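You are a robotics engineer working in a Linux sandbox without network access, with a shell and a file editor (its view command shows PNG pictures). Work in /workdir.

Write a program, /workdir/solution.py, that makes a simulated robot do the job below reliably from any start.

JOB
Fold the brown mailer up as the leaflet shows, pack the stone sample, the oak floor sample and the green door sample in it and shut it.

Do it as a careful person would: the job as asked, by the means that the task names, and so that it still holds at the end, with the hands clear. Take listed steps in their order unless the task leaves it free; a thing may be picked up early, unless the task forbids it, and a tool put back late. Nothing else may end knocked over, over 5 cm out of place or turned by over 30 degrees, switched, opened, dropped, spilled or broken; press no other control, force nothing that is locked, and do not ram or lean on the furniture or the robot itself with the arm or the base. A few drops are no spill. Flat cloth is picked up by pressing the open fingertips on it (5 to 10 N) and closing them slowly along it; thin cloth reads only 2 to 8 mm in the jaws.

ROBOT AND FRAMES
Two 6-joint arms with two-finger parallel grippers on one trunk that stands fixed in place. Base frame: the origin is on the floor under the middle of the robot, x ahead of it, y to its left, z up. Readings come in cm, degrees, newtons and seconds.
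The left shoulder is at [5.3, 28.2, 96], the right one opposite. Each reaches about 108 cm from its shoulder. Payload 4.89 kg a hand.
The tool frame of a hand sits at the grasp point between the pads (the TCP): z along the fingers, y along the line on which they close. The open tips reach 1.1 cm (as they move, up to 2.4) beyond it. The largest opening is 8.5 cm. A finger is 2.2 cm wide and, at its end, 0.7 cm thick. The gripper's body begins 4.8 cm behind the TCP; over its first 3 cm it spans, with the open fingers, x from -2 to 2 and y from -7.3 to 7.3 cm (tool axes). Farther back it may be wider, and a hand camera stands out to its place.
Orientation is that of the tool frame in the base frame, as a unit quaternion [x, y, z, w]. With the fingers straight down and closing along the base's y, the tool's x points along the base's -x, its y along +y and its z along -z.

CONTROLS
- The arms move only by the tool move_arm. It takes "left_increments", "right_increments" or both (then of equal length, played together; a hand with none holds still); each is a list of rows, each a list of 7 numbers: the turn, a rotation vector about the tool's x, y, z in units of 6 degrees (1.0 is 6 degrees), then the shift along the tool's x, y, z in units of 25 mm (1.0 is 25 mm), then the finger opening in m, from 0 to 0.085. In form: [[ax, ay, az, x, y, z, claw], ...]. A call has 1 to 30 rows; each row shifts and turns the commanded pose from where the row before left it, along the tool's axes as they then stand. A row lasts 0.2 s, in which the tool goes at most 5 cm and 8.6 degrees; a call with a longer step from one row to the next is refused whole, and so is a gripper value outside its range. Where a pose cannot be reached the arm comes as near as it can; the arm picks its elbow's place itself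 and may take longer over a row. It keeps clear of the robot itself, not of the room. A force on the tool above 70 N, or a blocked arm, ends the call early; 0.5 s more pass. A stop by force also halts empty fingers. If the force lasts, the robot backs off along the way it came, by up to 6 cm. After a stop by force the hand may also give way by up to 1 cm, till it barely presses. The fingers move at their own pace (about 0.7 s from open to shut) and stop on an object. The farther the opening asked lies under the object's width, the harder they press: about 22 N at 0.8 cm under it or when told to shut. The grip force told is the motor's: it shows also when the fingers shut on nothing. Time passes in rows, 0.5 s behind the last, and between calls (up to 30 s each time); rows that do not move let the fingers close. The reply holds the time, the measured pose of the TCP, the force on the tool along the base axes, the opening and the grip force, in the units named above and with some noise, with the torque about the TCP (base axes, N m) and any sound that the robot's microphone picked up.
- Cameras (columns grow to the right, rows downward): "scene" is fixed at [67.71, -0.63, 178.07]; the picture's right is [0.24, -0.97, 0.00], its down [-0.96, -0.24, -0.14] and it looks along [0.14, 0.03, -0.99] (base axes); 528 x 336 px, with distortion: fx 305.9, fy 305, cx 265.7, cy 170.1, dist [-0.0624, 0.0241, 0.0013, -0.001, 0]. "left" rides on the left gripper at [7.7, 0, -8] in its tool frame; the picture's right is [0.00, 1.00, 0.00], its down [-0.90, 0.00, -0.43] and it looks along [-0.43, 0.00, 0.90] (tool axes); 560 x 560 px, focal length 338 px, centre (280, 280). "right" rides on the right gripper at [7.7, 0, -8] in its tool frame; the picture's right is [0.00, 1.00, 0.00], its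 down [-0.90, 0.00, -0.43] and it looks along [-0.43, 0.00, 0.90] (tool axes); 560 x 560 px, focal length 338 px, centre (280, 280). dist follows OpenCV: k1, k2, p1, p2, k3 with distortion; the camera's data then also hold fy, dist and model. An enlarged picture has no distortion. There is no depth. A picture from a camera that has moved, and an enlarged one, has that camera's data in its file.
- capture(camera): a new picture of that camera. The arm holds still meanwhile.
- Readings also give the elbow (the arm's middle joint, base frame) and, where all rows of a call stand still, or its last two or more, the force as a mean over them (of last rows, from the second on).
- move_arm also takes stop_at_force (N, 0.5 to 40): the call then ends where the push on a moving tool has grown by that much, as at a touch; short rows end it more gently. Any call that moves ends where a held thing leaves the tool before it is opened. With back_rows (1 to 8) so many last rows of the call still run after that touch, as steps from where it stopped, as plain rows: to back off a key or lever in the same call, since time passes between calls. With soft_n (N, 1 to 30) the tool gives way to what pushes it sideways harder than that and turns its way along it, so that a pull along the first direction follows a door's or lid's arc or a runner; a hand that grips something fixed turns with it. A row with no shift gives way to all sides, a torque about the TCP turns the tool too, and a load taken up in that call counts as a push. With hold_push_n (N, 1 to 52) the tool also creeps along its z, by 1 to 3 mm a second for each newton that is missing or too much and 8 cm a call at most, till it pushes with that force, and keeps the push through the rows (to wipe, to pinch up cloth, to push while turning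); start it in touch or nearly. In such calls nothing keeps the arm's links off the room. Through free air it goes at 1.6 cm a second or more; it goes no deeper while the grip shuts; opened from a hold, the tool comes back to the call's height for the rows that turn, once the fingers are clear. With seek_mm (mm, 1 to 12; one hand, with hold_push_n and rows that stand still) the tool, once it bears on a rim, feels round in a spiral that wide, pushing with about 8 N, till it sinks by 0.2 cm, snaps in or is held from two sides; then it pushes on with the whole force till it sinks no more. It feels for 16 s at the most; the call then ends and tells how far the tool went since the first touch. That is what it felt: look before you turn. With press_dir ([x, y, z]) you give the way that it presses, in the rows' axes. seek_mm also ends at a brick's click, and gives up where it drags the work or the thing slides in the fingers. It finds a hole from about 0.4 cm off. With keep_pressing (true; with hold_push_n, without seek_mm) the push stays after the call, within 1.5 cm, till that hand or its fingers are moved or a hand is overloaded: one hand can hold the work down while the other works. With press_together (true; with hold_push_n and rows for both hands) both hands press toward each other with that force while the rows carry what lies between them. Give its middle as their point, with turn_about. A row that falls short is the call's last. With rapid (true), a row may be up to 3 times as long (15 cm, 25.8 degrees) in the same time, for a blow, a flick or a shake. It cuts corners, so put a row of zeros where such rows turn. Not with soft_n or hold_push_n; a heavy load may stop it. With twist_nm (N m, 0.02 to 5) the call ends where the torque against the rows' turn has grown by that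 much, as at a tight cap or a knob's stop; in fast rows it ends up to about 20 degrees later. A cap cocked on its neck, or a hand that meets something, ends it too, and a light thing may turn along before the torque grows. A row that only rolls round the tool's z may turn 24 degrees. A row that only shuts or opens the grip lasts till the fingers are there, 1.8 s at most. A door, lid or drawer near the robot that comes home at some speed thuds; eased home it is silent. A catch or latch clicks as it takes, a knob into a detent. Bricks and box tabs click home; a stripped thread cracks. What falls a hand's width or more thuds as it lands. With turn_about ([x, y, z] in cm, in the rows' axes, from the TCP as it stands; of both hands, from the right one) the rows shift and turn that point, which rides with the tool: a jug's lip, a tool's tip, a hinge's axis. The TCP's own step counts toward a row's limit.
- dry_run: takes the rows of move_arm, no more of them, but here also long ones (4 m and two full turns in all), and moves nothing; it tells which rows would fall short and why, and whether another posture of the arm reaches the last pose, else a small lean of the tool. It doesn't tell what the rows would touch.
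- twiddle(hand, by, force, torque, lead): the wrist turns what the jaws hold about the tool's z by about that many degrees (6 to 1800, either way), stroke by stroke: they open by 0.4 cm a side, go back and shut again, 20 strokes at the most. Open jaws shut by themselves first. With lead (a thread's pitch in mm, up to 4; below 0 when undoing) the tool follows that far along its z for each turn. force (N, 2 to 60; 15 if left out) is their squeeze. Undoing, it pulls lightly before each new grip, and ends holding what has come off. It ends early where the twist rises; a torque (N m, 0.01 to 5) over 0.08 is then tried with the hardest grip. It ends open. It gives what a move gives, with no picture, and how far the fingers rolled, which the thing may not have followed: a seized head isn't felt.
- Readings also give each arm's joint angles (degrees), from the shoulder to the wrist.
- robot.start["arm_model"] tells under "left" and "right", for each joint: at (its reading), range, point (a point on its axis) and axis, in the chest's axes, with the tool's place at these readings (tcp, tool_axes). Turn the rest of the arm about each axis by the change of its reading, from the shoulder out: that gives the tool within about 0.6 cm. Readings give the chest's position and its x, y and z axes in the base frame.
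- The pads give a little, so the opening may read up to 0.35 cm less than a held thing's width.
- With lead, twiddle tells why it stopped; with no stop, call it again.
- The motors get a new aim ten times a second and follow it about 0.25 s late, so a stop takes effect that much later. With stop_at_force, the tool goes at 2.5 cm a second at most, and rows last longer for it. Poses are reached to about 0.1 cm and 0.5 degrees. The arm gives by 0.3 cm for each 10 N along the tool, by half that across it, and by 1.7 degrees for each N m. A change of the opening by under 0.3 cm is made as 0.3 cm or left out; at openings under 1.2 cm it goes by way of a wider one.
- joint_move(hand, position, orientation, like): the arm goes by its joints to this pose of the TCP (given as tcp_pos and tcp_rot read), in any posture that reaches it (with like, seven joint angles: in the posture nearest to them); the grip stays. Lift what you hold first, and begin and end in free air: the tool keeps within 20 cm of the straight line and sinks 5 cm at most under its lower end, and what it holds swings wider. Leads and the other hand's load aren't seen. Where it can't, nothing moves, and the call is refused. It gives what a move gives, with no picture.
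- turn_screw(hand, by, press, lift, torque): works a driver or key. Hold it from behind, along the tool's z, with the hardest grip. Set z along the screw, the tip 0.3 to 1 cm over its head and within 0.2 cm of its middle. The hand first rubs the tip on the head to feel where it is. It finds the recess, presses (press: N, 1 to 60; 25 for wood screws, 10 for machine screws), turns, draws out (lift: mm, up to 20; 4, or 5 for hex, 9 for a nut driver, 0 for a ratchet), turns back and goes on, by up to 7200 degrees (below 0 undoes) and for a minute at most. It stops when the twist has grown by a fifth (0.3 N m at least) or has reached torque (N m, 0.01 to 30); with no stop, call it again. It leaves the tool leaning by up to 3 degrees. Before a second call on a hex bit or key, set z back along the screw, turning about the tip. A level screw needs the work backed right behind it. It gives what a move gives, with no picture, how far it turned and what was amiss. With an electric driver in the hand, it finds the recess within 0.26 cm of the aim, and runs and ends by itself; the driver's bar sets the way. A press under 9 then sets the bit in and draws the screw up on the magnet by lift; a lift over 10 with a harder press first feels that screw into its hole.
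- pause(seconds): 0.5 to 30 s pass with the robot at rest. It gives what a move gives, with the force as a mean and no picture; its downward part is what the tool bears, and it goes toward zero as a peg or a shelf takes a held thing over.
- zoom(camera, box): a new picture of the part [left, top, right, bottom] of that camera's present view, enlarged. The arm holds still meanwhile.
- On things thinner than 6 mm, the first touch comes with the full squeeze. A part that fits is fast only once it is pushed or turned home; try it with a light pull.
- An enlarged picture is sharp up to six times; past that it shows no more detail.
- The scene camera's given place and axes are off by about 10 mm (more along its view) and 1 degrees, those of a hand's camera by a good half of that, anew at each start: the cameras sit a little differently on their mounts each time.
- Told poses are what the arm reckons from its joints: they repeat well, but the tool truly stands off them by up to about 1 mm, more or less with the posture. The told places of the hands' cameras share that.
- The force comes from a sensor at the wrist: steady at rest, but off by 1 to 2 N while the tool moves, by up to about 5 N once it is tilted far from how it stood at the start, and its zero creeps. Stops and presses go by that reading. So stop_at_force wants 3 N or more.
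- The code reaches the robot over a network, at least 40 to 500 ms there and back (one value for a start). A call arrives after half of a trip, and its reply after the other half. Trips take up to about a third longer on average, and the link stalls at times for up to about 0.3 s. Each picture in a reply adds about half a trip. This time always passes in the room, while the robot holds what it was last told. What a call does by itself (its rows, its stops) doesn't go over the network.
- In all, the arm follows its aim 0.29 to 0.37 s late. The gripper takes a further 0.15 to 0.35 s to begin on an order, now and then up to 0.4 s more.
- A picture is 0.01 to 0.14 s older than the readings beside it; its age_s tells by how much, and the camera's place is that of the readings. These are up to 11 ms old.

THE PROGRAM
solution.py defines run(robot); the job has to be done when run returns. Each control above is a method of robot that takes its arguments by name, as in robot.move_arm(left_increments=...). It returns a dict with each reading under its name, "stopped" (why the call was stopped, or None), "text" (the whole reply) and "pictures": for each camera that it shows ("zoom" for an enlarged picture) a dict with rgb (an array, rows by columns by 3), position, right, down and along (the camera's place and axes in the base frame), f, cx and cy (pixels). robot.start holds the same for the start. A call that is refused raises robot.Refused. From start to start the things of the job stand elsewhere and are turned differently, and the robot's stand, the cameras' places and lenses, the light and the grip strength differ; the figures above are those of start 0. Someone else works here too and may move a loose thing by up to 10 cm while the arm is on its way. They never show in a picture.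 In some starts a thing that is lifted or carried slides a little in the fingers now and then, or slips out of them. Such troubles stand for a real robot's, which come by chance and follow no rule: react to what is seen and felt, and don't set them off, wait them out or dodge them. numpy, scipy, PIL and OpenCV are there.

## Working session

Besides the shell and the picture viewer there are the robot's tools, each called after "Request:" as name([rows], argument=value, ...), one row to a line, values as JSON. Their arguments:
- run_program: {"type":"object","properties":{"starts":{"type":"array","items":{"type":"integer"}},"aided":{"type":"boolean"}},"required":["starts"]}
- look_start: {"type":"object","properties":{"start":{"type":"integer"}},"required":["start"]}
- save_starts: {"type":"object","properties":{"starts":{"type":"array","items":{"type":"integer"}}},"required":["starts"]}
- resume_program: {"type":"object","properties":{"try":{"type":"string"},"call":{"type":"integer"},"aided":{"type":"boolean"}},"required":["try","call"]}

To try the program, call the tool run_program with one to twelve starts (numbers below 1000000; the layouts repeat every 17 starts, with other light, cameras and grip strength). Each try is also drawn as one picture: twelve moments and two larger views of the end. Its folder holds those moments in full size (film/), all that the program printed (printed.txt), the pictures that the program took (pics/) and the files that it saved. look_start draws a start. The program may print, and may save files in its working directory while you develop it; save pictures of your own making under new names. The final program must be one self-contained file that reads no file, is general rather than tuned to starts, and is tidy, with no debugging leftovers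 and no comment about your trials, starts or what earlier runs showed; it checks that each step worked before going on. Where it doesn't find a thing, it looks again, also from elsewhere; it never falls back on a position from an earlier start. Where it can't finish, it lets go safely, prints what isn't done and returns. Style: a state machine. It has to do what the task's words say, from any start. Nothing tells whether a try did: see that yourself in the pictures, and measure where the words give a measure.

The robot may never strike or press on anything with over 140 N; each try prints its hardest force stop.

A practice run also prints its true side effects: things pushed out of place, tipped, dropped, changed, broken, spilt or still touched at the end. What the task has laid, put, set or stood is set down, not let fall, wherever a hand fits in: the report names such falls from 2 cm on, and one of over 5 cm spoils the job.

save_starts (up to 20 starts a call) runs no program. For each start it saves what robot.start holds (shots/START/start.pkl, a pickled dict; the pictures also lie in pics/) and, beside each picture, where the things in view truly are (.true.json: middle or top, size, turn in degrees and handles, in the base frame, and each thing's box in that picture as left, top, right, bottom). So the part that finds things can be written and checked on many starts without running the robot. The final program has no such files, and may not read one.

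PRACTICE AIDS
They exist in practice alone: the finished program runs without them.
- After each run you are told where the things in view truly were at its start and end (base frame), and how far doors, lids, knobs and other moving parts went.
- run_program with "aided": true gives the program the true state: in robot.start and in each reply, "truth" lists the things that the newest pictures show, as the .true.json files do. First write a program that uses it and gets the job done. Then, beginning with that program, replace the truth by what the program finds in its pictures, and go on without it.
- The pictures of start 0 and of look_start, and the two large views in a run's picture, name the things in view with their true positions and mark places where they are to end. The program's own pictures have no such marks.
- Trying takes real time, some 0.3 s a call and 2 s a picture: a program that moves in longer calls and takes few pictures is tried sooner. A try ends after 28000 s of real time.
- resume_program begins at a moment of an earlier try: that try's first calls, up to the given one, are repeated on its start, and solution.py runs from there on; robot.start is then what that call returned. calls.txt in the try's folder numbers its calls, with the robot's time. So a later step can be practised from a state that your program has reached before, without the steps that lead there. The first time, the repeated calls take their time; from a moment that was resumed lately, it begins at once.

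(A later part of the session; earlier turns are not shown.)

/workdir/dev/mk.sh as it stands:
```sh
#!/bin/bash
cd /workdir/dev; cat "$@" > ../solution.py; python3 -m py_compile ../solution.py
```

```bash
cd /workdir; ls; ls src; wc -l src/*; cat src/mk.sh; cat src/p1_core.py
```

```text
__pycache__
dev
pics
runs
shots
solution.py
src
start0
d_log.py
d_x.py
mk.sh
p1_core.py
p2_model.py
p3_vision.py
p4_poses.py
p5_job.py
   59 src/d_log.py
    4 src/d_x.py
    2 src/mk.sh
  237 src/p1_core.py
   67 src/p2_model.py
  341 src/p3_vision.py
  124 src/p4_poses.py
  434 src/p5_job.py
 1268 total
#!/bin/bash
cd /workdir/src; cat p?_*.py "$@" > ../solution.py; python3 -m py_compile ../solution.py
"""Folds a mailer from its flat blank, packs three samples in it and shuts it.

Lengths are in cm, angles in degrees and forces in newtons. The mailer's own frame lies under the
middle of its base, with x along the front wall, y toward the lid and z up. `side` is +1 for the
mailer's right and -1 for its left.
"""
from collections import Counter, namedtuple

import cv2
import numpy as np
from scipy.spatial.transform import Rotation

X, Y, Z = np.eye(3)
SIDES = {1: 'right', -1: 'left'}
HANDS = ('left', 'right')


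class Trouble(Exception):
    """A step did not go as planned."""


# ---------------------------------------------------------------------------------------- geometry

def sin(angle):
    return np.sin(np.radians(angle))


def cos(angle):
    return np.cos(np.radians(angle))


def wrap(angle, period=360):
    return (angle + period / 2) % period - period / 2


def unit(vector):
    return np.asarray(vector, float) / np.linalg.norm(vector)


def heading(azimuth):
    return np.array([cos(azimuth), sin(azimuth), 0.0])


def rotation(axis, angle):
    cross = np.array([[0, -axis[2], axis[1]], [axis[2], 0, -axis[0]], [-axis[1], axis[0], 0]])
    return np.eye(3) + sin(angle) * cross + (1 - cos(angle)) * cross @ cross


def leaning(lean, azimuth):
    """Finger and camera directions of a hand whose wrist leans toward the azimuth."""
    out = heading(azimuth)
    return -sin(lean) * out - cos(lean) * Z, cos(lean) * out - sin(lean) * Z


PAD_WIDTH, PAD_THICKNESS = 2.2, 0.75


def tip_reach(opening):
    """How far the fingertips stand beyond the TCP."""
    return np.sqrt(5.75 ** 2 - (opening / 2 - 0.57) ** 2) - 3.41


class Pose(namedtuple('Pose', 'point axes opening')):
    """Place of the TCP, axes of the tool and opening of the jaws."""

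    def moved(self, shift):
        return self._replace(point=self.point + shift)

    def raised(self, height):
        return self.moved(height * Z)

    def backed(self, distance):
        return self.moved(-distance * self.axes[:, 2])

    def opened(self, opening):
        return self._replace(opening=opening)

    def turned(self, centre, axis, angle):
        turn = rotation(axis, angle)
        return Pose(centre + turn @ (self.point - centre), turn @ self.axes, self.opening)


class Frame:
    """An upright frame on the table."""

    def __init__(self, origin, yaw):
        self.origin, self.yaw = np.array(origin, float), wrap(yaw)
        self.axes = rotation(Z, yaw)

    def point(self, local):
        return self.origin + np.asarray(local, float) @ self.axes.T

    def local(self, point):
        return (point - self.origin) @ self.axes

    def toward(self, other, share):
        return Frame(self.origin + share * (other.origin - self.origin),
                     self.yaw + share * wrap(other.yaw - self.yaw))

    def hand(self, tip, along, camera, opening=0.0):
        """The pose with the middle of the fingertips at `tip`."""
        z = unit(along)
        y = unit(np.cross(z, camera))
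        axes = self.axes @ np.column_stack([np.cross(y, z), y, z])
        return Pose(self.point(tip) - tip_reach(opening) * axes[:, 2], axes, opening)

    def finger(self, contact, normal, along, camera):
        """The pose in which the shut fingers touch a face with that normal at `contact`."""
        y = unit(np.cross(along, camera))
        x = np.cross(y, along)
        corner = sum(half * np.clip(axis @ normal / 0.15, -1, 1) * axis
                     for axis, half in ((x, PAD_WIDTH / 2), (y, PAD_THICKNESS)))
        return self.hand(contact + corner, along, camera)


# -------------------------------------------------------------------------------------------- arms

class Arms:
    """Moves both hands along lists of poses and keeps the newest readings."""

    GIVE = np.array([0.015, 0.015, 0.03])

    def __init__(self, robot):
        self.robot, self.reading = robot, robot.start
        self.aim = {hand: self.pose(hand) for hand in HANDS}
        self.clicks = 0

    def pose(self, hand):
        return Pose(np.array(self.reading[hand + '_tcp_pos'], float),
                    Rotation.from_quat(self.reading[hand + '_tcp_rot']).as_matrix(),
                    float(np.clip(self.width(hand), 0, 8.5)))

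    def tip(self, hand):
        pose = self.pose(hand)
        return pose.point + tip_reach(pose.opening) * pose.axes[:, 2]

    def width(self, hand):
        return self.reading[hand + '_gripper_width']

    def force(self, hand):
        return np.array(self.reading[hand + '_wrist_force'], float)

    def call(self, control, **arguments):
        try:
            self.reading = getattr(self.robot, control)(**arguments)
        except self.robot.Refused as refusal:
            raise Trouble(f'a move was refused ({refusal})') from None
        self.clicks += str(self.reading.get('heard')).count('click')

    def wait(self, seconds):
        self.call('pause', seconds=seconds)

    def resync(self, hand):
        """Works out where a hand is aimed from where it is and how far its load bends it."""
        pose = self.pose(hand)
        give = pose.axes @ (self.GIVE * (self.force(hand) @ pose.axes))
        self.aim[hand] = Pose(pose.point - give, pose.axes, self.aim[hand].opening)

    @staticmethod
    def row(start, end):
        turn = Rotation.from_matrix(start.axes.T @ end.axes).as_rotvec(degrees=True)
        shift = (end.point - start.point) @ start.axes
        return [float(value) for value in (*turn / 6, *shift / 2.5, end.opening / 100)]

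    def spread(self, ways, step, turn):
        """Cuts the ways into equally many poses that lie at most a step and a turn apart."""
        length = max(len(way) for way in ways.values())
        tracks = {hand: [self.aim[hand]] for hand in ways}
        for index in range(length):
            legs, count = {}, 1
            for hand, way in ways.items():
                start, end = tracks[hand][-1], way[min(index, len(way) - 1)]
                twist = Rotation.from_matrix(start.axes.T @ end.axes).as_rotvec()
                legs[hand] = start, end, twist
                count = max(count, np.linalg.norm(end.point - start.point) / step,
                            np.degrees(np.linalg.norm(twist)) / turn)
            count = int(np.ceil(count - 1e-6))
            for hand, (start, end, twist) in legs.items():
                for share in np.arange(1, count + 1) / count:
                    tracks[hand].append(Pose(
                        start.point + share * (end.point - start.point),
                        start.axes @ Rotation.from_rotvec(share * twist).as_matrix(), end.opening))
        return tracks

    def move(self, ways, step=4.0, turn=8.0, loaded=False, touch=False, **options):
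        """Takes each hand along its way. With `touch`, a stop by force is expected and returned."""
        for hand in ways:
            if not loaded and np.linalg.norm(self.force(hand)) < 3.5:
                self.aim[hand] = self.pose(hand).opened(self.aim[hand].opening)
        tracks = self.spread(ways, step, turn)
        count = len(next(iter(tracks.values()))) - 1
        for first in range(0, count, 30):
            last = min(count, first + 30)
            rows = {hand + '_increments': [self.row(*track[i:i + 2]) for i in range(first, last)]
                    for hand, track in tracks.items()}
            self.call('move_arm', **rows, **options)
            self.aim.update({hand: track[last] for hand, track in tracks.items()})
            stopped = self.reading['stopped']
            if stopped:
                for hand in HANDS:
                    self.resync(hand)
                if touch and 'left the' not in stopped:
                    return True
                raise Trouble(stopped)
            self.confirm_arrival(tracks, loaded, 'hold_push_n' in options)
        return False

    def confirm_arrival(self, hands, loaded, creeping):
        late = [hand for hand in hands if not creeping
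                and np.linalg.norm(self.pose(hand).point - self.aim[hand].point)
                > (3.5 if loaded else 1.5) + np.linalg.norm(self.force(hand)) / 20]
        late += [key for key, told in self.reading.items() if 'out of reach' in key and told]
        if late or creeping:
            for hand in hands:
                self.resync(hand)
        if late:
            raise Trouble(f'a hand fell short ({late[0]})')

    def feel(self, ways, **options):
        """A slow move for the last stretch toward things, which ends at any unforeseen contact."""
        self.move(ways, stop_at_force=14, **options)

    def grip(self, hand, opening, rows=1):
        self.move({hand: [self.aim[hand].opened(opening)] * rows}, loaded=True)

    def press(self, hands, force, rows=3, keep=True):
        """Presses straight down; several hands must point down."""
        options = {'press_dir': (-Z @ self.aim[hands[0]].axes).tolist()} if len(hands) == 1 else {}
        self.move({hand: [self.aim[hand]] * rows for hand in hands}, loaded=True,
                  hold_push_n=force, keep_pressing=keep, **options)

    def lift_off(self, hands, height):
        self.move({hand: [self.aim[hand].raised(height)] for hand in hands}, loaded=True)

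    def reaches(self, hand, pose):
        reply = self.robot.dry_run(**{hand + '_increments': [self.row(self.aim[hand], pose)]})
        return 'short' not in reply['text']
```

```bash
cd /workdir; cat src/p2_model.py; cat src/p4_poses.py
```

```text
# ------------------------------------------------------------------------------------- the things

CARD = 0.3
BASE_X, BASE_Y, WALL = 9.82, 6.15, 6.31
LID_X, LID_LENGTH = 8.72, 11.97
BLANK_MIDDLE = np.array([0.0, 6.0, 0.0])
SAMPLES = {'stone sample': (7.5, 5.0, 1.8), 'oak floor sample': (9.0, 5.0, 1.6),
           'green door sample': (8.0, 5.0, 1.6)}

Panel = namedtuple('Panel', 'parent crease axis outline')


def cut_blank():
    """The panels of the flat blank, each with the crease by which it hangs on its parent."""
    def panel(parent, crease, axis, outline, mirror=(1, 1)):
        points = np.array(outline) * mirror
        return Panel(parent, np.array([*crease, CARD / 2]), axis,
                     np.column_stack([points, np.full(len(points), CARD / 2)]))

    def both_halves(half):
        return half + [(-x, y) for x, y in reversed(half)]

    def strip(near, far, half_near, half_far):
        return [(near, -half_near), (far, -half_far), (far, half_far), (near, half_near)]

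    ear = [(9.5, 6.35), (14.7, 6.35), (15.1, 6.75), (15.1, 10.6), (13.1, 11.9), (9.5, 12.2)]
    wing = [(8.72, 12.7), (10, 12.95), (11.3, 13.85), (12.7, 15.45), (13.97, 17.95), (13.97, 21.75),
            (8.72, 23.55)]
    panels = {
        'base': panel(None, (0, 0), X, both_halves([(9.82, -6.15), (9.82, 6.15)])),
        'front wall': panel('base', (0, -6.15), -X, both_halves([(9.5, -6.15), (9.5, -12.4)])),
        'back wall': panel('base', (0, 6.15), X, both_halves([(9.5, 6.15), (9.5, 12.46)])),
        'lid': panel('back wall', (0, 12.46), X, both_halves([(8.72, 12.46), (8.72, 24.43)])),
        'tuck flap': panel('lid', (0, 24.43), X,
                           both_halves([(8.2, 24.43), (8.2, 28.3), (7.6, 29.6), (6.4, 30.1)])),
    }
    for side, name in SIDES.items():
        for part, parent, x, outline, end in (
                ('back ear', 'back wall', 9.5, ear, 1),
                ('front ear', 'front wall', 9.5, ear, -1),
                ('lid wing', 'lid', 8.72, wing, 1),
                ('outer wall', 'base', 9.82, strip(9.82, 16.13, 6.2, 6.2), 1),
                ('wall top', f'{name} outer wall', 16.13, strip(16.13, 16.8, 6.2, 6.2), 1),
                ('inner wall', f'{name} wall top', 16.8, strip(16.8, 22.8, 5.85, 5.55), 1)):
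            panels[f'{name} {part}'] = panel(parent, (side * x, 0), -side * Y, outline, (side, end))
    return panels


PANELS = cut_blank()


def placements(frame, folds):
    """Turn and shift that take each panel from the flat blank to its place in the room."""
    placed = {None: (frame.axes, frame.origin)}
    for name, panel in PANELS.items():
        turn, shift = placed[panel.parent]
        fold = rotation(panel.axis, folds.get(name, 0))
        placed[name] = turn @ fold, turn @ (panel.crease - fold @ panel.crease) + shift
    del placed[None]
    return placed


def outlines(frame, folds):
    return [PANELS[name].outline @ turn.T + shift
            for name, (turn, shift) in placements(frame, folds).items()]


# ------------------------------------------------------------------------- where the hands must be

def mirrored(side, azimuth):
    return azimuth if side > 0 else 180 - azimuth


def peek(frame, azimuth, distance, height, lean):
    """A hand that stands off toward the azimuth and turns its camera on the frame's origin."""
    return frame.hand(distance * heading(azimuth) + height * Z, *leaning(lean, azimuth))


def upright(frame, tip, camera=-Y, opening=0.0):
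    return frame.hand(tip, -Z, camera, opening)


def hold_base(box, height):
    return box.hand([1, -4.5, height], *leaning(36, -90))


def behind_back_wall(box, angle, x, radius, lean, azimuth, gap=0.0):
    """A finger on the outer face of the back wall, or of what lies in line with it."""
    along, normal = np.array([0, cos(angle), sin(angle)]), np.array([0, sin(angle), -cos(angle)])
    contact = np.array([x, BASE_Y, CARD / 2]) + radius * along + (CARD / 2 + gap) * normal
    return box.finger(contact, normal, *leaning(lean, azimuth))


def under_wing(box, angle, gap=0.0):
    return behind_back_wall(box, angle, 11.7, 13.3, 60, 55, gap)


def raising_back_wall(box, angle):
    return behind_back_wall(box, angle, np.interp(angle, [60, 110], [7.9, 2.5]),
                            np.interp(angle, [90, 130], [4.5, 5.2]),
                            np.interp(angle, [50, 100, 136], [68, 55, 42]), 62)


def creasing_back_wall(box, angle):
    return behind_back_wall(box, angle, 1.5, 5.4, np.interp(angle, [130, 160], [50, 36]), 80)


def pinch_front_wall(box, x, angle, slant=0, lift=0.0):
    """Jaws across the front wall, which stands at the angle; the wrist slants along the wall."""
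    along = np.array([0, -cos(angle), sin(angle)])
    return box.hand(np.array([x, -BASE_Y, CARD / 2 + lift]) + 2.8 * along,
                    -(cos(slant) * along + sin(slant) * X), np.sign(x) * X)


def hold_front_wall(box, side, angle=90):
    """The hold that leaves the given side free for the other hand."""
    return pinch_front_wall(box, -6.0 * side, angle, lift=0.05)


def on_ear(box, side, end, angle, gap=0.0):
    """A finger on the outer face of an ear; `end` is +1 at the back wall and -1 at the front."""
    along = np.array([side * cos(angle), -end * sin(angle), 0])
    normal = np.array([side * sin(angle), end * cos(angle), 0])
    root = np.array([9.5 * side, BASE_Y + 0.2, 2.3] if end > 0 else [9.5 * side, -BASE_Y, 2.6])
    contact = root + 4.2 * along + (CARD / 2 + gap) * normal
    if end < 0:
        return box.finger(contact, normal, leaning(10, mirrored(side, 0))[0], -Y)
    lean = np.interp(angle, [-40, 0, 60, 170], [44, 38, 30, 24])
    azimuth = np.interp(angle, [-60, 0, 60, 120, 170], [12, 5, -15, -45, -70])
    return box.finger(contact, normal, *leaning(lean, mirrored(side, azimuth)))


def beside(box, side, x, z, lean, opening):
    """Jaws that open across a side wall, with the back of the inner fingertip at x and z."""
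    half = opening / 2 + PAD_THICKNESS
    return box.hand([side * (x + half * cos(lean)), 0, z - half * sin(lean)],
                    leaning(lean, mirrored(side, 0))[0], -Y, opening)


def under_side_flap(box, side, angle, opening=0.0):
    return beside(box, side, BASE_X + 11 * cos(angle) + CARD / 2 * sin(angle),
                  CARD / 2 + 11 * sin(angle) - CARD / 2 * cos(angle),
                  np.interp(angle, [30, 80], [40, 0]), opening)


def rolling_inner_wall(box, side, angle):
    return beside(box, side, BASE_X - 0.67 * sin(angle / 2) - 4.2 * sin(angle) + CARD / 2 * cos(angle),
                  WALL + CARD / 2 + 0.67 * cos(angle / 2) + 4.2 * cos(angle) + CARD / 2 * sin(angle), 0, 5)


LID_HINGE = np.array([0, BASE_Y, WALL + CARD / 2])
LID_OPEN, WING_GRIP, WING_SLANT = 108, 7.4, 25


def lid_axes(rise):
    """Directions from the hinge along the lid and out of its inner face; it is shut at rise 0."""
    return np.array([0, -cos(rise), sin(rise)]), np.array([0, -sin(rise), -cos(rise)])


def pinch_wing(box, side, angle):
    along, inward = lid_axes(LID_OPEN)
    out = side * cos(angle) * X + sin(angle) * inward
    return box.hand(LID_HINGE + WING_GRIP * along + side * LID_X * X + 2.2 * out,
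                    -(cos(WING_SLANT) * out + sin(WING_SLANT) * along), -along)


def fork_lid(box, side, depth, opening, behind, rise=LID_OPEN):
    """Jaws astride the lid's side edge, `depth` past it, with the rear pad `behind` the lid."""
    along, inward = lid_axes(rise)
    tip = (LID_HINGE + WING_GRIP * along + side * (LID_X - depth) * X
           + (opening / 2 - behind - CARD / 2) * inward)
    return box.hand(tip, -(side * cos(WING_SLANT) * X + sin(WING_SLANT) * along), -along, opening)


def hold_lid(box, side, rise=LID_OPEN):
    return fork_lid(box, side, 3, 2 * CARD, 0, rise).opened(0)


def on_tuck(box, rise, angle, radius, gap=0.0):
    along, inward = lid_axes(rise)
    normal = sin(angle) * along - cos(angle) * inward
    contact = (LID_HINGE + LID_LENGTH * along + radius * (cos(angle) * along + sin(angle) * inward)
               - 2 * X + (CARD / 2 + gap) * normal)
    return box.finger(contact, normal, *leaning(np.interp(angle, [0, 100], [0, 30]), -90))


def on_lid(box, rise, gap=0.0):
    along, inward = lid_axes(rise)
    return box.finger(LID_HINGE + 10 * along - (CARD / 2 + gap) * inward, -inward, *leaning(20, -90))
```

```bash
cd /workdir; cat src/p3_vision.py
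```

```text
# ------------------------------------------------------------------------------------------ vision

class Grid:
    """A map of a rectangle of the floor plan, with x down its rows and y along its columns."""

    def __init__(self, low, high, cell):
        self.low, self.cell = np.array(low, float), cell
        axes = [np.arange(start, end, cell) for start, end in zip(low, high)]
        self.places = np.stack(np.meshgrid(*axes, indexing='ij'), -1)
        self.shape = self.places.shape[:2]

    def points(self, height):
        return np.dstack([self.places, np.full(self.shape, height)])

    def cover(self, polygons, margin=0.0):
        return fill(self.shape, [(polygon[:, 1::-1] - self.low[::-1]) / self.cell
                                 for polygon in polygons], margin / self.cell)


def fill(shape, polygons, margin=0.0):
    """The mask of the polygons (given as columns and rows), grown by a margin."""
    mask = np.zeros(shape, np.uint8)
    for polygon in polygons:
        cv2.fillPoly(mask, [np.round(np.clip(polygon, -1e4, 1e4) * 16).astype(np.int32)], 1, shift=4)
    return cv2.distanceTransform(1 - mask, cv2.DIST_L2, 5) <= margin if margin else mask > 0


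def sample(image, pixels, outside=np.nan):
    return cv2.remap(image, pixels.astype(np.float32), None, cv2.INTER_LINEAR,
                     borderMode=cv2.BORDER_CONSTANT, borderValue=outside)


class View:
    """A picture, with its colours measured against the blue of the table."""

    CARD_WARMTH = 0.22

    def __init__(self, camera, picture, mounts):
        self.camera, self.mounts = camera, mounts
        self.told_place = np.array(picture['position'], float)
        self.told_axes = np.column_stack([picture[axis] for axis in ('right', 'down', 'along')])
        self.focal = np.array([picture['f'], picture.get('fy') or picture['f']])
        self.centre = np.array([picture['cx'], picture['cy']])
        self.lens = np.zeros(5) if picture.get('dist') is None else np.array(picture['dist'])
        red, green, blue = cv2.split(cv2.GaussianBlur(np.float32(picture['rgb']), (0, 0), 0.7))
        light = red + green + blue + 10
        warmth, greenness = (red - blue) / light, (green - (red + blue) / 2) / light
        lit = light > 0.5 * np.median(light)
        level = np.percentile(warmth[lit], 8)
        for _ in range(6):
            table = lit & (np.abs(warmth - level) < 0.035)
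            level = np.median(warmth[table])
        self.light = light / np.median(light[table])
        self.warmth = (warmth - level) / self.CARD_WARMTH
        self.greenness = (greenness - np.median(greenness[table])) / self.CARD_WARMTH
        self.table = np.float32((np.hypot(self.warmth, self.greenness) < 0.25) & (self.light > 0.25))
        self.card = np.float32((self.warmth > 0.7) & (self.greenness < 0.3) & (self.light > 0.15))

    def stance(self):
        """Place and axes of the camera, corrected for how it sits on its mount."""
        mount = self.mounts[self.camera]
        return (self.told_place + self.told_axes @ mount[3:],
                self.told_axes @ Rotation.from_rotvec(mount[:3], degrees=True).as_matrix())

    def project(self, points):
        place, axes = self.stance()
        seen = (points - place) @ axes
        x, y = np.moveaxis(seen[..., :2] / np.maximum(seen[..., 2:], 1), -1, 0)
        k1, k2, p1, p2, k3 = self.lens
        r2 = np.minimum(x * x + y * y, 2)
        radial = 1 + r2 * (k1 + r2 * (k2 + r2 * k3))
        return self.centre + self.focal * np.stack(
            [x * radial + 2 * p1 * x * y + p2 * (r2 + 2 * x * x),
             y * radial + 2 * p2 * x * y + p1 * (r2 + 2 * y * y)], -1)

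    def shadow(self, points, height):
        """Where the points seem to lie on a level plane."""
        place, _ = self.stance()
        return place + (points - place) * ((height - place[2]) / (points[:, 2:] - place[2]))

    def plan(self, image, grid, height):
        return sample(image, self.project(grid.points(height)), 0)

    def silhouette(self, polygons, margin=0.0):
        return fill(self.light.shape, [self.project(polygon) for polygon in polygons], margin)

    def borders(self, pixels, normals, span):
        """How far along its normal the nearest change from card to table lies from each pixel."""
        steps = np.arange(-span - 4, span + 5)
        tracks = pixels[:, None] + steps[:, None] * normals[:, None]
        card, table = (sample(mask, tracks, 0) > 0.5 for mask in (self.card, self.table))
        warmth = np.nan_to_num(sample(self.warmth, tracks))
        at = np.arange(4, len(steps) - 4)
        fits = card[:, at - 2] & card[:, at - 3] & table[:, at + 3] & table[:, at + 4]
        middle = (warmth[:, at - 2] + warmth[:, at + 3]) / 2
        above, below = warmth[:, at] - middle, middle - warmth[:, at + 1]
        fits &= (above >= 0) & (below > 0)
        offsets = np.where(fits, steps[at] + above / np.maximum(above + below, 1e-6), np.inf)
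        return offsets[np.arange(len(pixels)), np.abs(offsets).argmin(1)]


def rim_points(spacing=0.7):
    """Points along the outline of every panel: panel names, places and directions of the rim."""
    names, points, directions = [], [], []
    for name, panel in PANELS.items():
        for start, end in zip(panel.outline, np.roll(panel.outline, -1, 0)):
            count = int(np.linalg.norm(end - start) / spacing)
            for share in (np.arange(count) + 0.5) / max(count, 1):
                names.append(list(PANELS).index(name))
                points.append(start + share * (end - start))
                directions.append(unit(end - start))
    return np.array(names), np.array(points), np.array(directions)


RIM_PANEL, RIM_POINT, RIM_DIRECTION = rim_points()
Sighting = namedtuple('Sighting', 'frame folds support')


class Fit:
    """Lays the mailer's model onto the borders between card and table in some views.

    It adjusts the mailer's place, the folds named in `slack` and, when calibrating, the height of
    the table and the seats of the cameras on their mounts.
    """

    MOUNT_SLACK = {'scene': [0.8] * 3 + [0.8, 0.8, 1.5],
                   'left': [0.5] * 3 + [0.5] * 3, 'right': [0.5] * 3 + [0.5] * 3}

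    def __init__(self, views, frame, folds, slack, calibrate=False):
        self.views, self.folds, self.free = views, dict(folds), list(slack)
        self.mounts = views[0].mounts
        self.cameras = sorted({view.camera for view in views}) if calibrate else []
        self.values = np.array([*frame.origin, frame.yaw, *(folds.get(name, 0) for name in slack),
                                *(v for camera in self.cameras for v in self.mounts[camera])])
        self.slack = np.array([5, 5, 5 if calibrate else 1e-3, 10, *slack.values(),
                               *(v for camera in self.cameras for v in self.MOUNT_SLACK[camera])])
        self.expected = self.values.copy()
        self.expected[4 + len(slack):] = 0

    def adopt(self, values):
        self.frame = Frame(values[:3], values[3])
        self.folds.update(zip(self.free, values[4:]))
        for camera, mount in zip(self.cameras, values[4 + len(self.free):].reshape(-1, 6)):
            self.mounts[camera] = mount
        turns, shifts = map(np.array, zip(*placements(self.frame, self.folds).values()))
        self.turns = turns[RIM_PANEL]
        self.rim = np.einsum('nij,nj->ni', self.turns, RIM_POINT) + shifts[RIM_PANEL]

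    def match(self, view, reach):
        """The rim points on the silhouette, their normals in the picture and where they are seen."""
        pixels = view.project(self.rim)
        along = view.project(self.rim + np.einsum('nij,nj->ni', self.turns, RIM_DIRECTION) / 10) - pixels
        normals = along[:, ::-1] * [1, -1] / (np.linalg.norm(along, axis=1, keepdims=True) + 1e-9)
        mask = np.float32(view.silhouette(outlines(self.frame, self.folds)))
        ahead, behind = (sample(mask, (pixels + way * 2.5 * normals)[None])[0] for way in (1, -1))
        index = np.flatnonzero(np.abs(ahead - behind) > 0.9)
        if not len(index):
            return index, np.zeros((0, 2)), np.zeros(0)
        normals, pixels = normals[index] * np.sign(behind - ahead)[index, None], pixels[index]
        face = view.project(self.rim[index] + self.turns[index, :, 2] * CARD / 2) - pixels
        scale = view.focal[0] / np.linalg.norm(self.frame.origin - view.told_place)
        offsets = view.borders(pixels, normals, max(3, int(reach * scale)))
        offsets -= np.abs((face * normals).sum(1))
        found = np.isfinite(offsets)
        return index[found], normals[found], ((pixels * normals).sum(1) + offsets)[found]

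    def errors(self, values, matches):
        self.adopt(values)
        return np.concatenate([(view.project(self.rim[index]) * normals).sum(1) - seen
                               for view, (index, normals, seen) in zip(self.views, matches)])

    def solve(self, reaches=(2.5, 2, 1.5, 1, 0.7, 0.5, 0.4)):
        for reach in reaches:
            self.adopt(self.values)
            matches = [self.match(view, reach) for view in self.views]
            errors = self.errors(self.values, matches)
            slopes = np.column_stack([(self.errors(self.values + change, matches) - errors) / 0.02
                                      for change in 0.02 * np.eye(len(self.values))]) * self.slack
            start, step = (self.values - self.expected) / self.slack, np.zeros(len(self.values))
            for _ in range(4):
                weights = 0.15 / (1 + ((errors + slopes @ step) / max(1, 2.5 * reach)) ** 2)
                step = -np.linalg.solve((slopes.T * weights) @ slopes + np.eye(len(step)),
                                        (slopes.T * weights) @ errors + start)
            self.values = self.values + step * self.slack
        close = np.abs(self.errors(self.values, matches)) < 1.5
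        return Sighting(self.frame, self.folds, int(close.sum()))


class Table:
    """The table top: a frame on its front edge, with x pointing away from the robot."""

    GRID = Grid((35, -85), (150, 85), 0.5)

    def __init__(self, views, height):
        grid = self.GRID
        plans = [view.plan(view.table, grid, height) > 0.5 for view in views]
        tops = [self.largest(plan) for plan in plans]
        edge = np.vstack([self.front_points(view, top, height) for view, top in zip(views, tops)])
        self.frame = self.front_line(edge, height)
        self.bare = np.any(tops, 0)
        local = self.frame.local(grid.points(height))
        self.bare &= local[..., 0] > 0
        self.depth = np.percentile(local[self.bare, 0], 99.5)
        self.limits = np.percentile(local[self.bare, 1], [0.5, 99.5])

    @staticmethod
    def largest(mask):
        """The large patches of a mask."""
        mask = cv2.morphologyEx(np.uint8(mask), cv2.MORPH_OPEN, np.ones((3, 3), np.uint8))
        count, labels, stats, _ = cv2.connectedComponentsWithStats(mask)
        if count < 2:
            raise Trouble('the table is not in view')
        areas = stats[1:, cv2.CC_STAT_AREA]
        return np.isin(labels, 1 + np.flatnonzero(areas > 0.25 * areas.max()))

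    def front_points(self, view, top, height):
        """Places where the blue top borders on the wooden floor on the robot's side."""
        columns = np.flatnonzero(top.any(0))
        points = self.GRID.points(height)[top.argmax(0)[columns], columns]
        pixels = view.project(points)
        per_cm = view.project(points + X) - pixels
        scale = np.linalg.norm(per_cm, axis=1)
        shifts = view.borders(pixels, per_cm / scale[:, None], 4) / scale
        found = np.isfinite(shifts)
        return points[found] + shifts[found, None] * X

    @staticmethod
    def front_line(points, height):
        if len(points) < 20:
            raise Trouble("the table's edge is not in view")
        x, y = points[:, 0], points[:, 1]
        lines = [(start, slope) for slope in np.arange(-0.3, 0.3, 0.01)
                 for start in np.percentile(x - slope * y, np.arange(5, 100, 10))]
        start, slope = max(lines, key=lambda line: np.sum(np.abs(x - line[0] - line[1] * y) < 0.4))
        for band in (0.7, 0.4, 0.3):
            near = np.abs(x - start - slope * y) < band
            slope, start = np.polyfit(y[near], x[near], 1)
        return Frame([start, 0, height], -np.degrees(np.arctan(slope)))

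    def outline(self):
        right, left = self.limits
        return self.frame.point([[0, right, 0], [0, left, 0], [self.depth, left, 0], [self.depth, right, 0]])

    def holds(self, points, margin=0.0):
        x, y, _ = np.moveaxis(self.frame.local(points), -1, 0)
        return ((x > margin) & (x < self.depth - margin)
                & (y > self.limits[0] + margin) & (y < self.limits[1] - margin))


class Eyes:
    """Finds the table, the mailer and the samples."""

    USUAL_TABLE_HEIGHT = 75.0

    def __init__(self, robot):
        self.robot = robot
        self.mounts = {camera: np.zeros(6) for camera in ('scene', *HANDS)}
        self.height, self.table, self.views = self.USUAL_TABLE_HEIGHT, None, []

    def view(self, camera):
        return View(camera, self.robot.capture(camera=camera)['pictures'][camera], self.mounts)

    def search(self, view, folds, near, turn):
        """The rough place of the mailer, turned by up to `turn` from how it is expected."""
        grid, patch = Grid((25, -85), (150, 85), 1.0), Grid((-34, -34), (34.5, 34.5), 1.0)
        evidence = (view.plan(view.card, grid, self.height) * self.table.holds(grid.points(self.height))
                    - view.plan(view.table, grid, self.height))
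        best = -np.inf, None
        for yaw in near.yaw + np.arange(-turn, turn + 1, 4):
            shadows = [view.shadow(outline, self.height) - near.origin
                       for outline in outlines(Frame(near.origin, yaw), folds)]
            scores = cv2.filter2D(np.float32(evidence), -1, np.float32(patch.cover(shadows)),
                                  borderType=cv2.BORDER_CONSTANT)
            if scores.max() > best[0]:
                place = grid.points(self.height).reshape(-1, 3)[scores.argmax()]
                best = scores.max(), Frame(place, yaw)
        return best[1]

    def first_look(self):
        """The flat blank as the uncorrected scene camera shows it."""
        view = self.view('scene')
        self.table = Table([view], self.height)
        rough = self.search(view, {}, Frame(self.table.frame.point([20, 0, 0]), 0), 180)
        return Fit([view], rough, {}, {}).solve()

    def calibrate(self, views, frame):
        """Corrects the cameras and the table's height, with the flat blank as the pattern."""
        seen = Fit(views, frame, {}, {}, calibrate=True).solve((4, 3, 2.5, 2, 1.5, 1, 0.7, 0.5, 0.4, 0.4))
        self.height = seen.frame.origin[2]
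        self.table = Table([view for view in views if view.camera == 'scene'], self.height)
        return seen

    def mailer(self, near, folds, slack, cameras=('scene', *HANDS)):
        """The mailer as it is now, whether or not it still stands where it is expected."""
        self.views = [self.view(camera) for camera in cameras]
        rough = self.search(self.views[0], folds, near, 40)
        sightings = [Fit(self.views, start, folds, slack).solve() for start in (near, rough)]
        return max(sightings, key=lambda seen: seen.support)

    def shows(self, frame, folds, rather_than):
        """The share of card in the newest views where only the first of two shapes has any."""
        card = table = 0
        for view in self.views:
            area = (view.silhouette(outlines(frame, folds)) & view.silhouette([self.table.outline()])
                    & ~view.silhouette(outlines(frame, rather_than), 4))
            card, table = card + view.card[area].sum(), table + view.table[area].sum()
        return card / (card + table + 30)

    def samples(self, view, mailer):
        """The samples that lie in full view on the table, by name."""
        grid, height = Grid((45, -80), (125, 80), 0.2), self.height + 0.85
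        other = np.float32((np.hypot(view.warmth, view.greenness) > 0.27) & (view.light > 0.12)
                           & ~view.silhouette(outlines(mailer.frame, mailer.folds), 2.5))
        mask = (view.plan(other, grid, height) > 0.5) & self.table.holds(grid.points(height), 0.8)
        mask = cv2.morphologyEx(np.uint8(mask), cv2.MORPH_OPEN, np.ones((7, 7), np.uint8))
        found = {}
        for contour in cv2.findContours(mask, cv2.RETR_EXTERNAL, cv2.CHAIN_APPROX_NONE)[0]:
            corners = cv2.boxPoints(cv2.minAreaRect(contour))[:, ::-1] * grid.cell + grid.low
            short, long = sorted(np.diff(corners[:3], axis=0), key=np.linalg.norm)
            width, length = np.linalg.norm(short), np.linalg.norm(long)
            if not (4 < width < 7.2 and 6.5 < length < 11.5
                    and cv2.contourArea(contour) * grid.cell ** 2 > 0.8 * width * length):
                continue
            corners = np.column_stack([corners, np.full(4, height)])
            name = self.sample_name(view, view.silhouette([corners]))
            if name and abs(length - SAMPLES[name][0] - 0.6) < 1.6:
                found[name] = Frame([*corners.mean(0)[:2], self.height],
                                    wrap(np.degrees(np.arctan2(long[1], long[0])), 180))
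        return found

    @staticmethod
    def sample_name(view, area):
        if not area.any():
            return None
        if np.median(view.greenness[area]) > 0.25:
            return 'green door sample'
        if np.median(view.warmth[area]) > 0.72:
            return 'oak floor sample'
        return 'stone sample' if np.median(view.light[area]) > 1.1 else None
```

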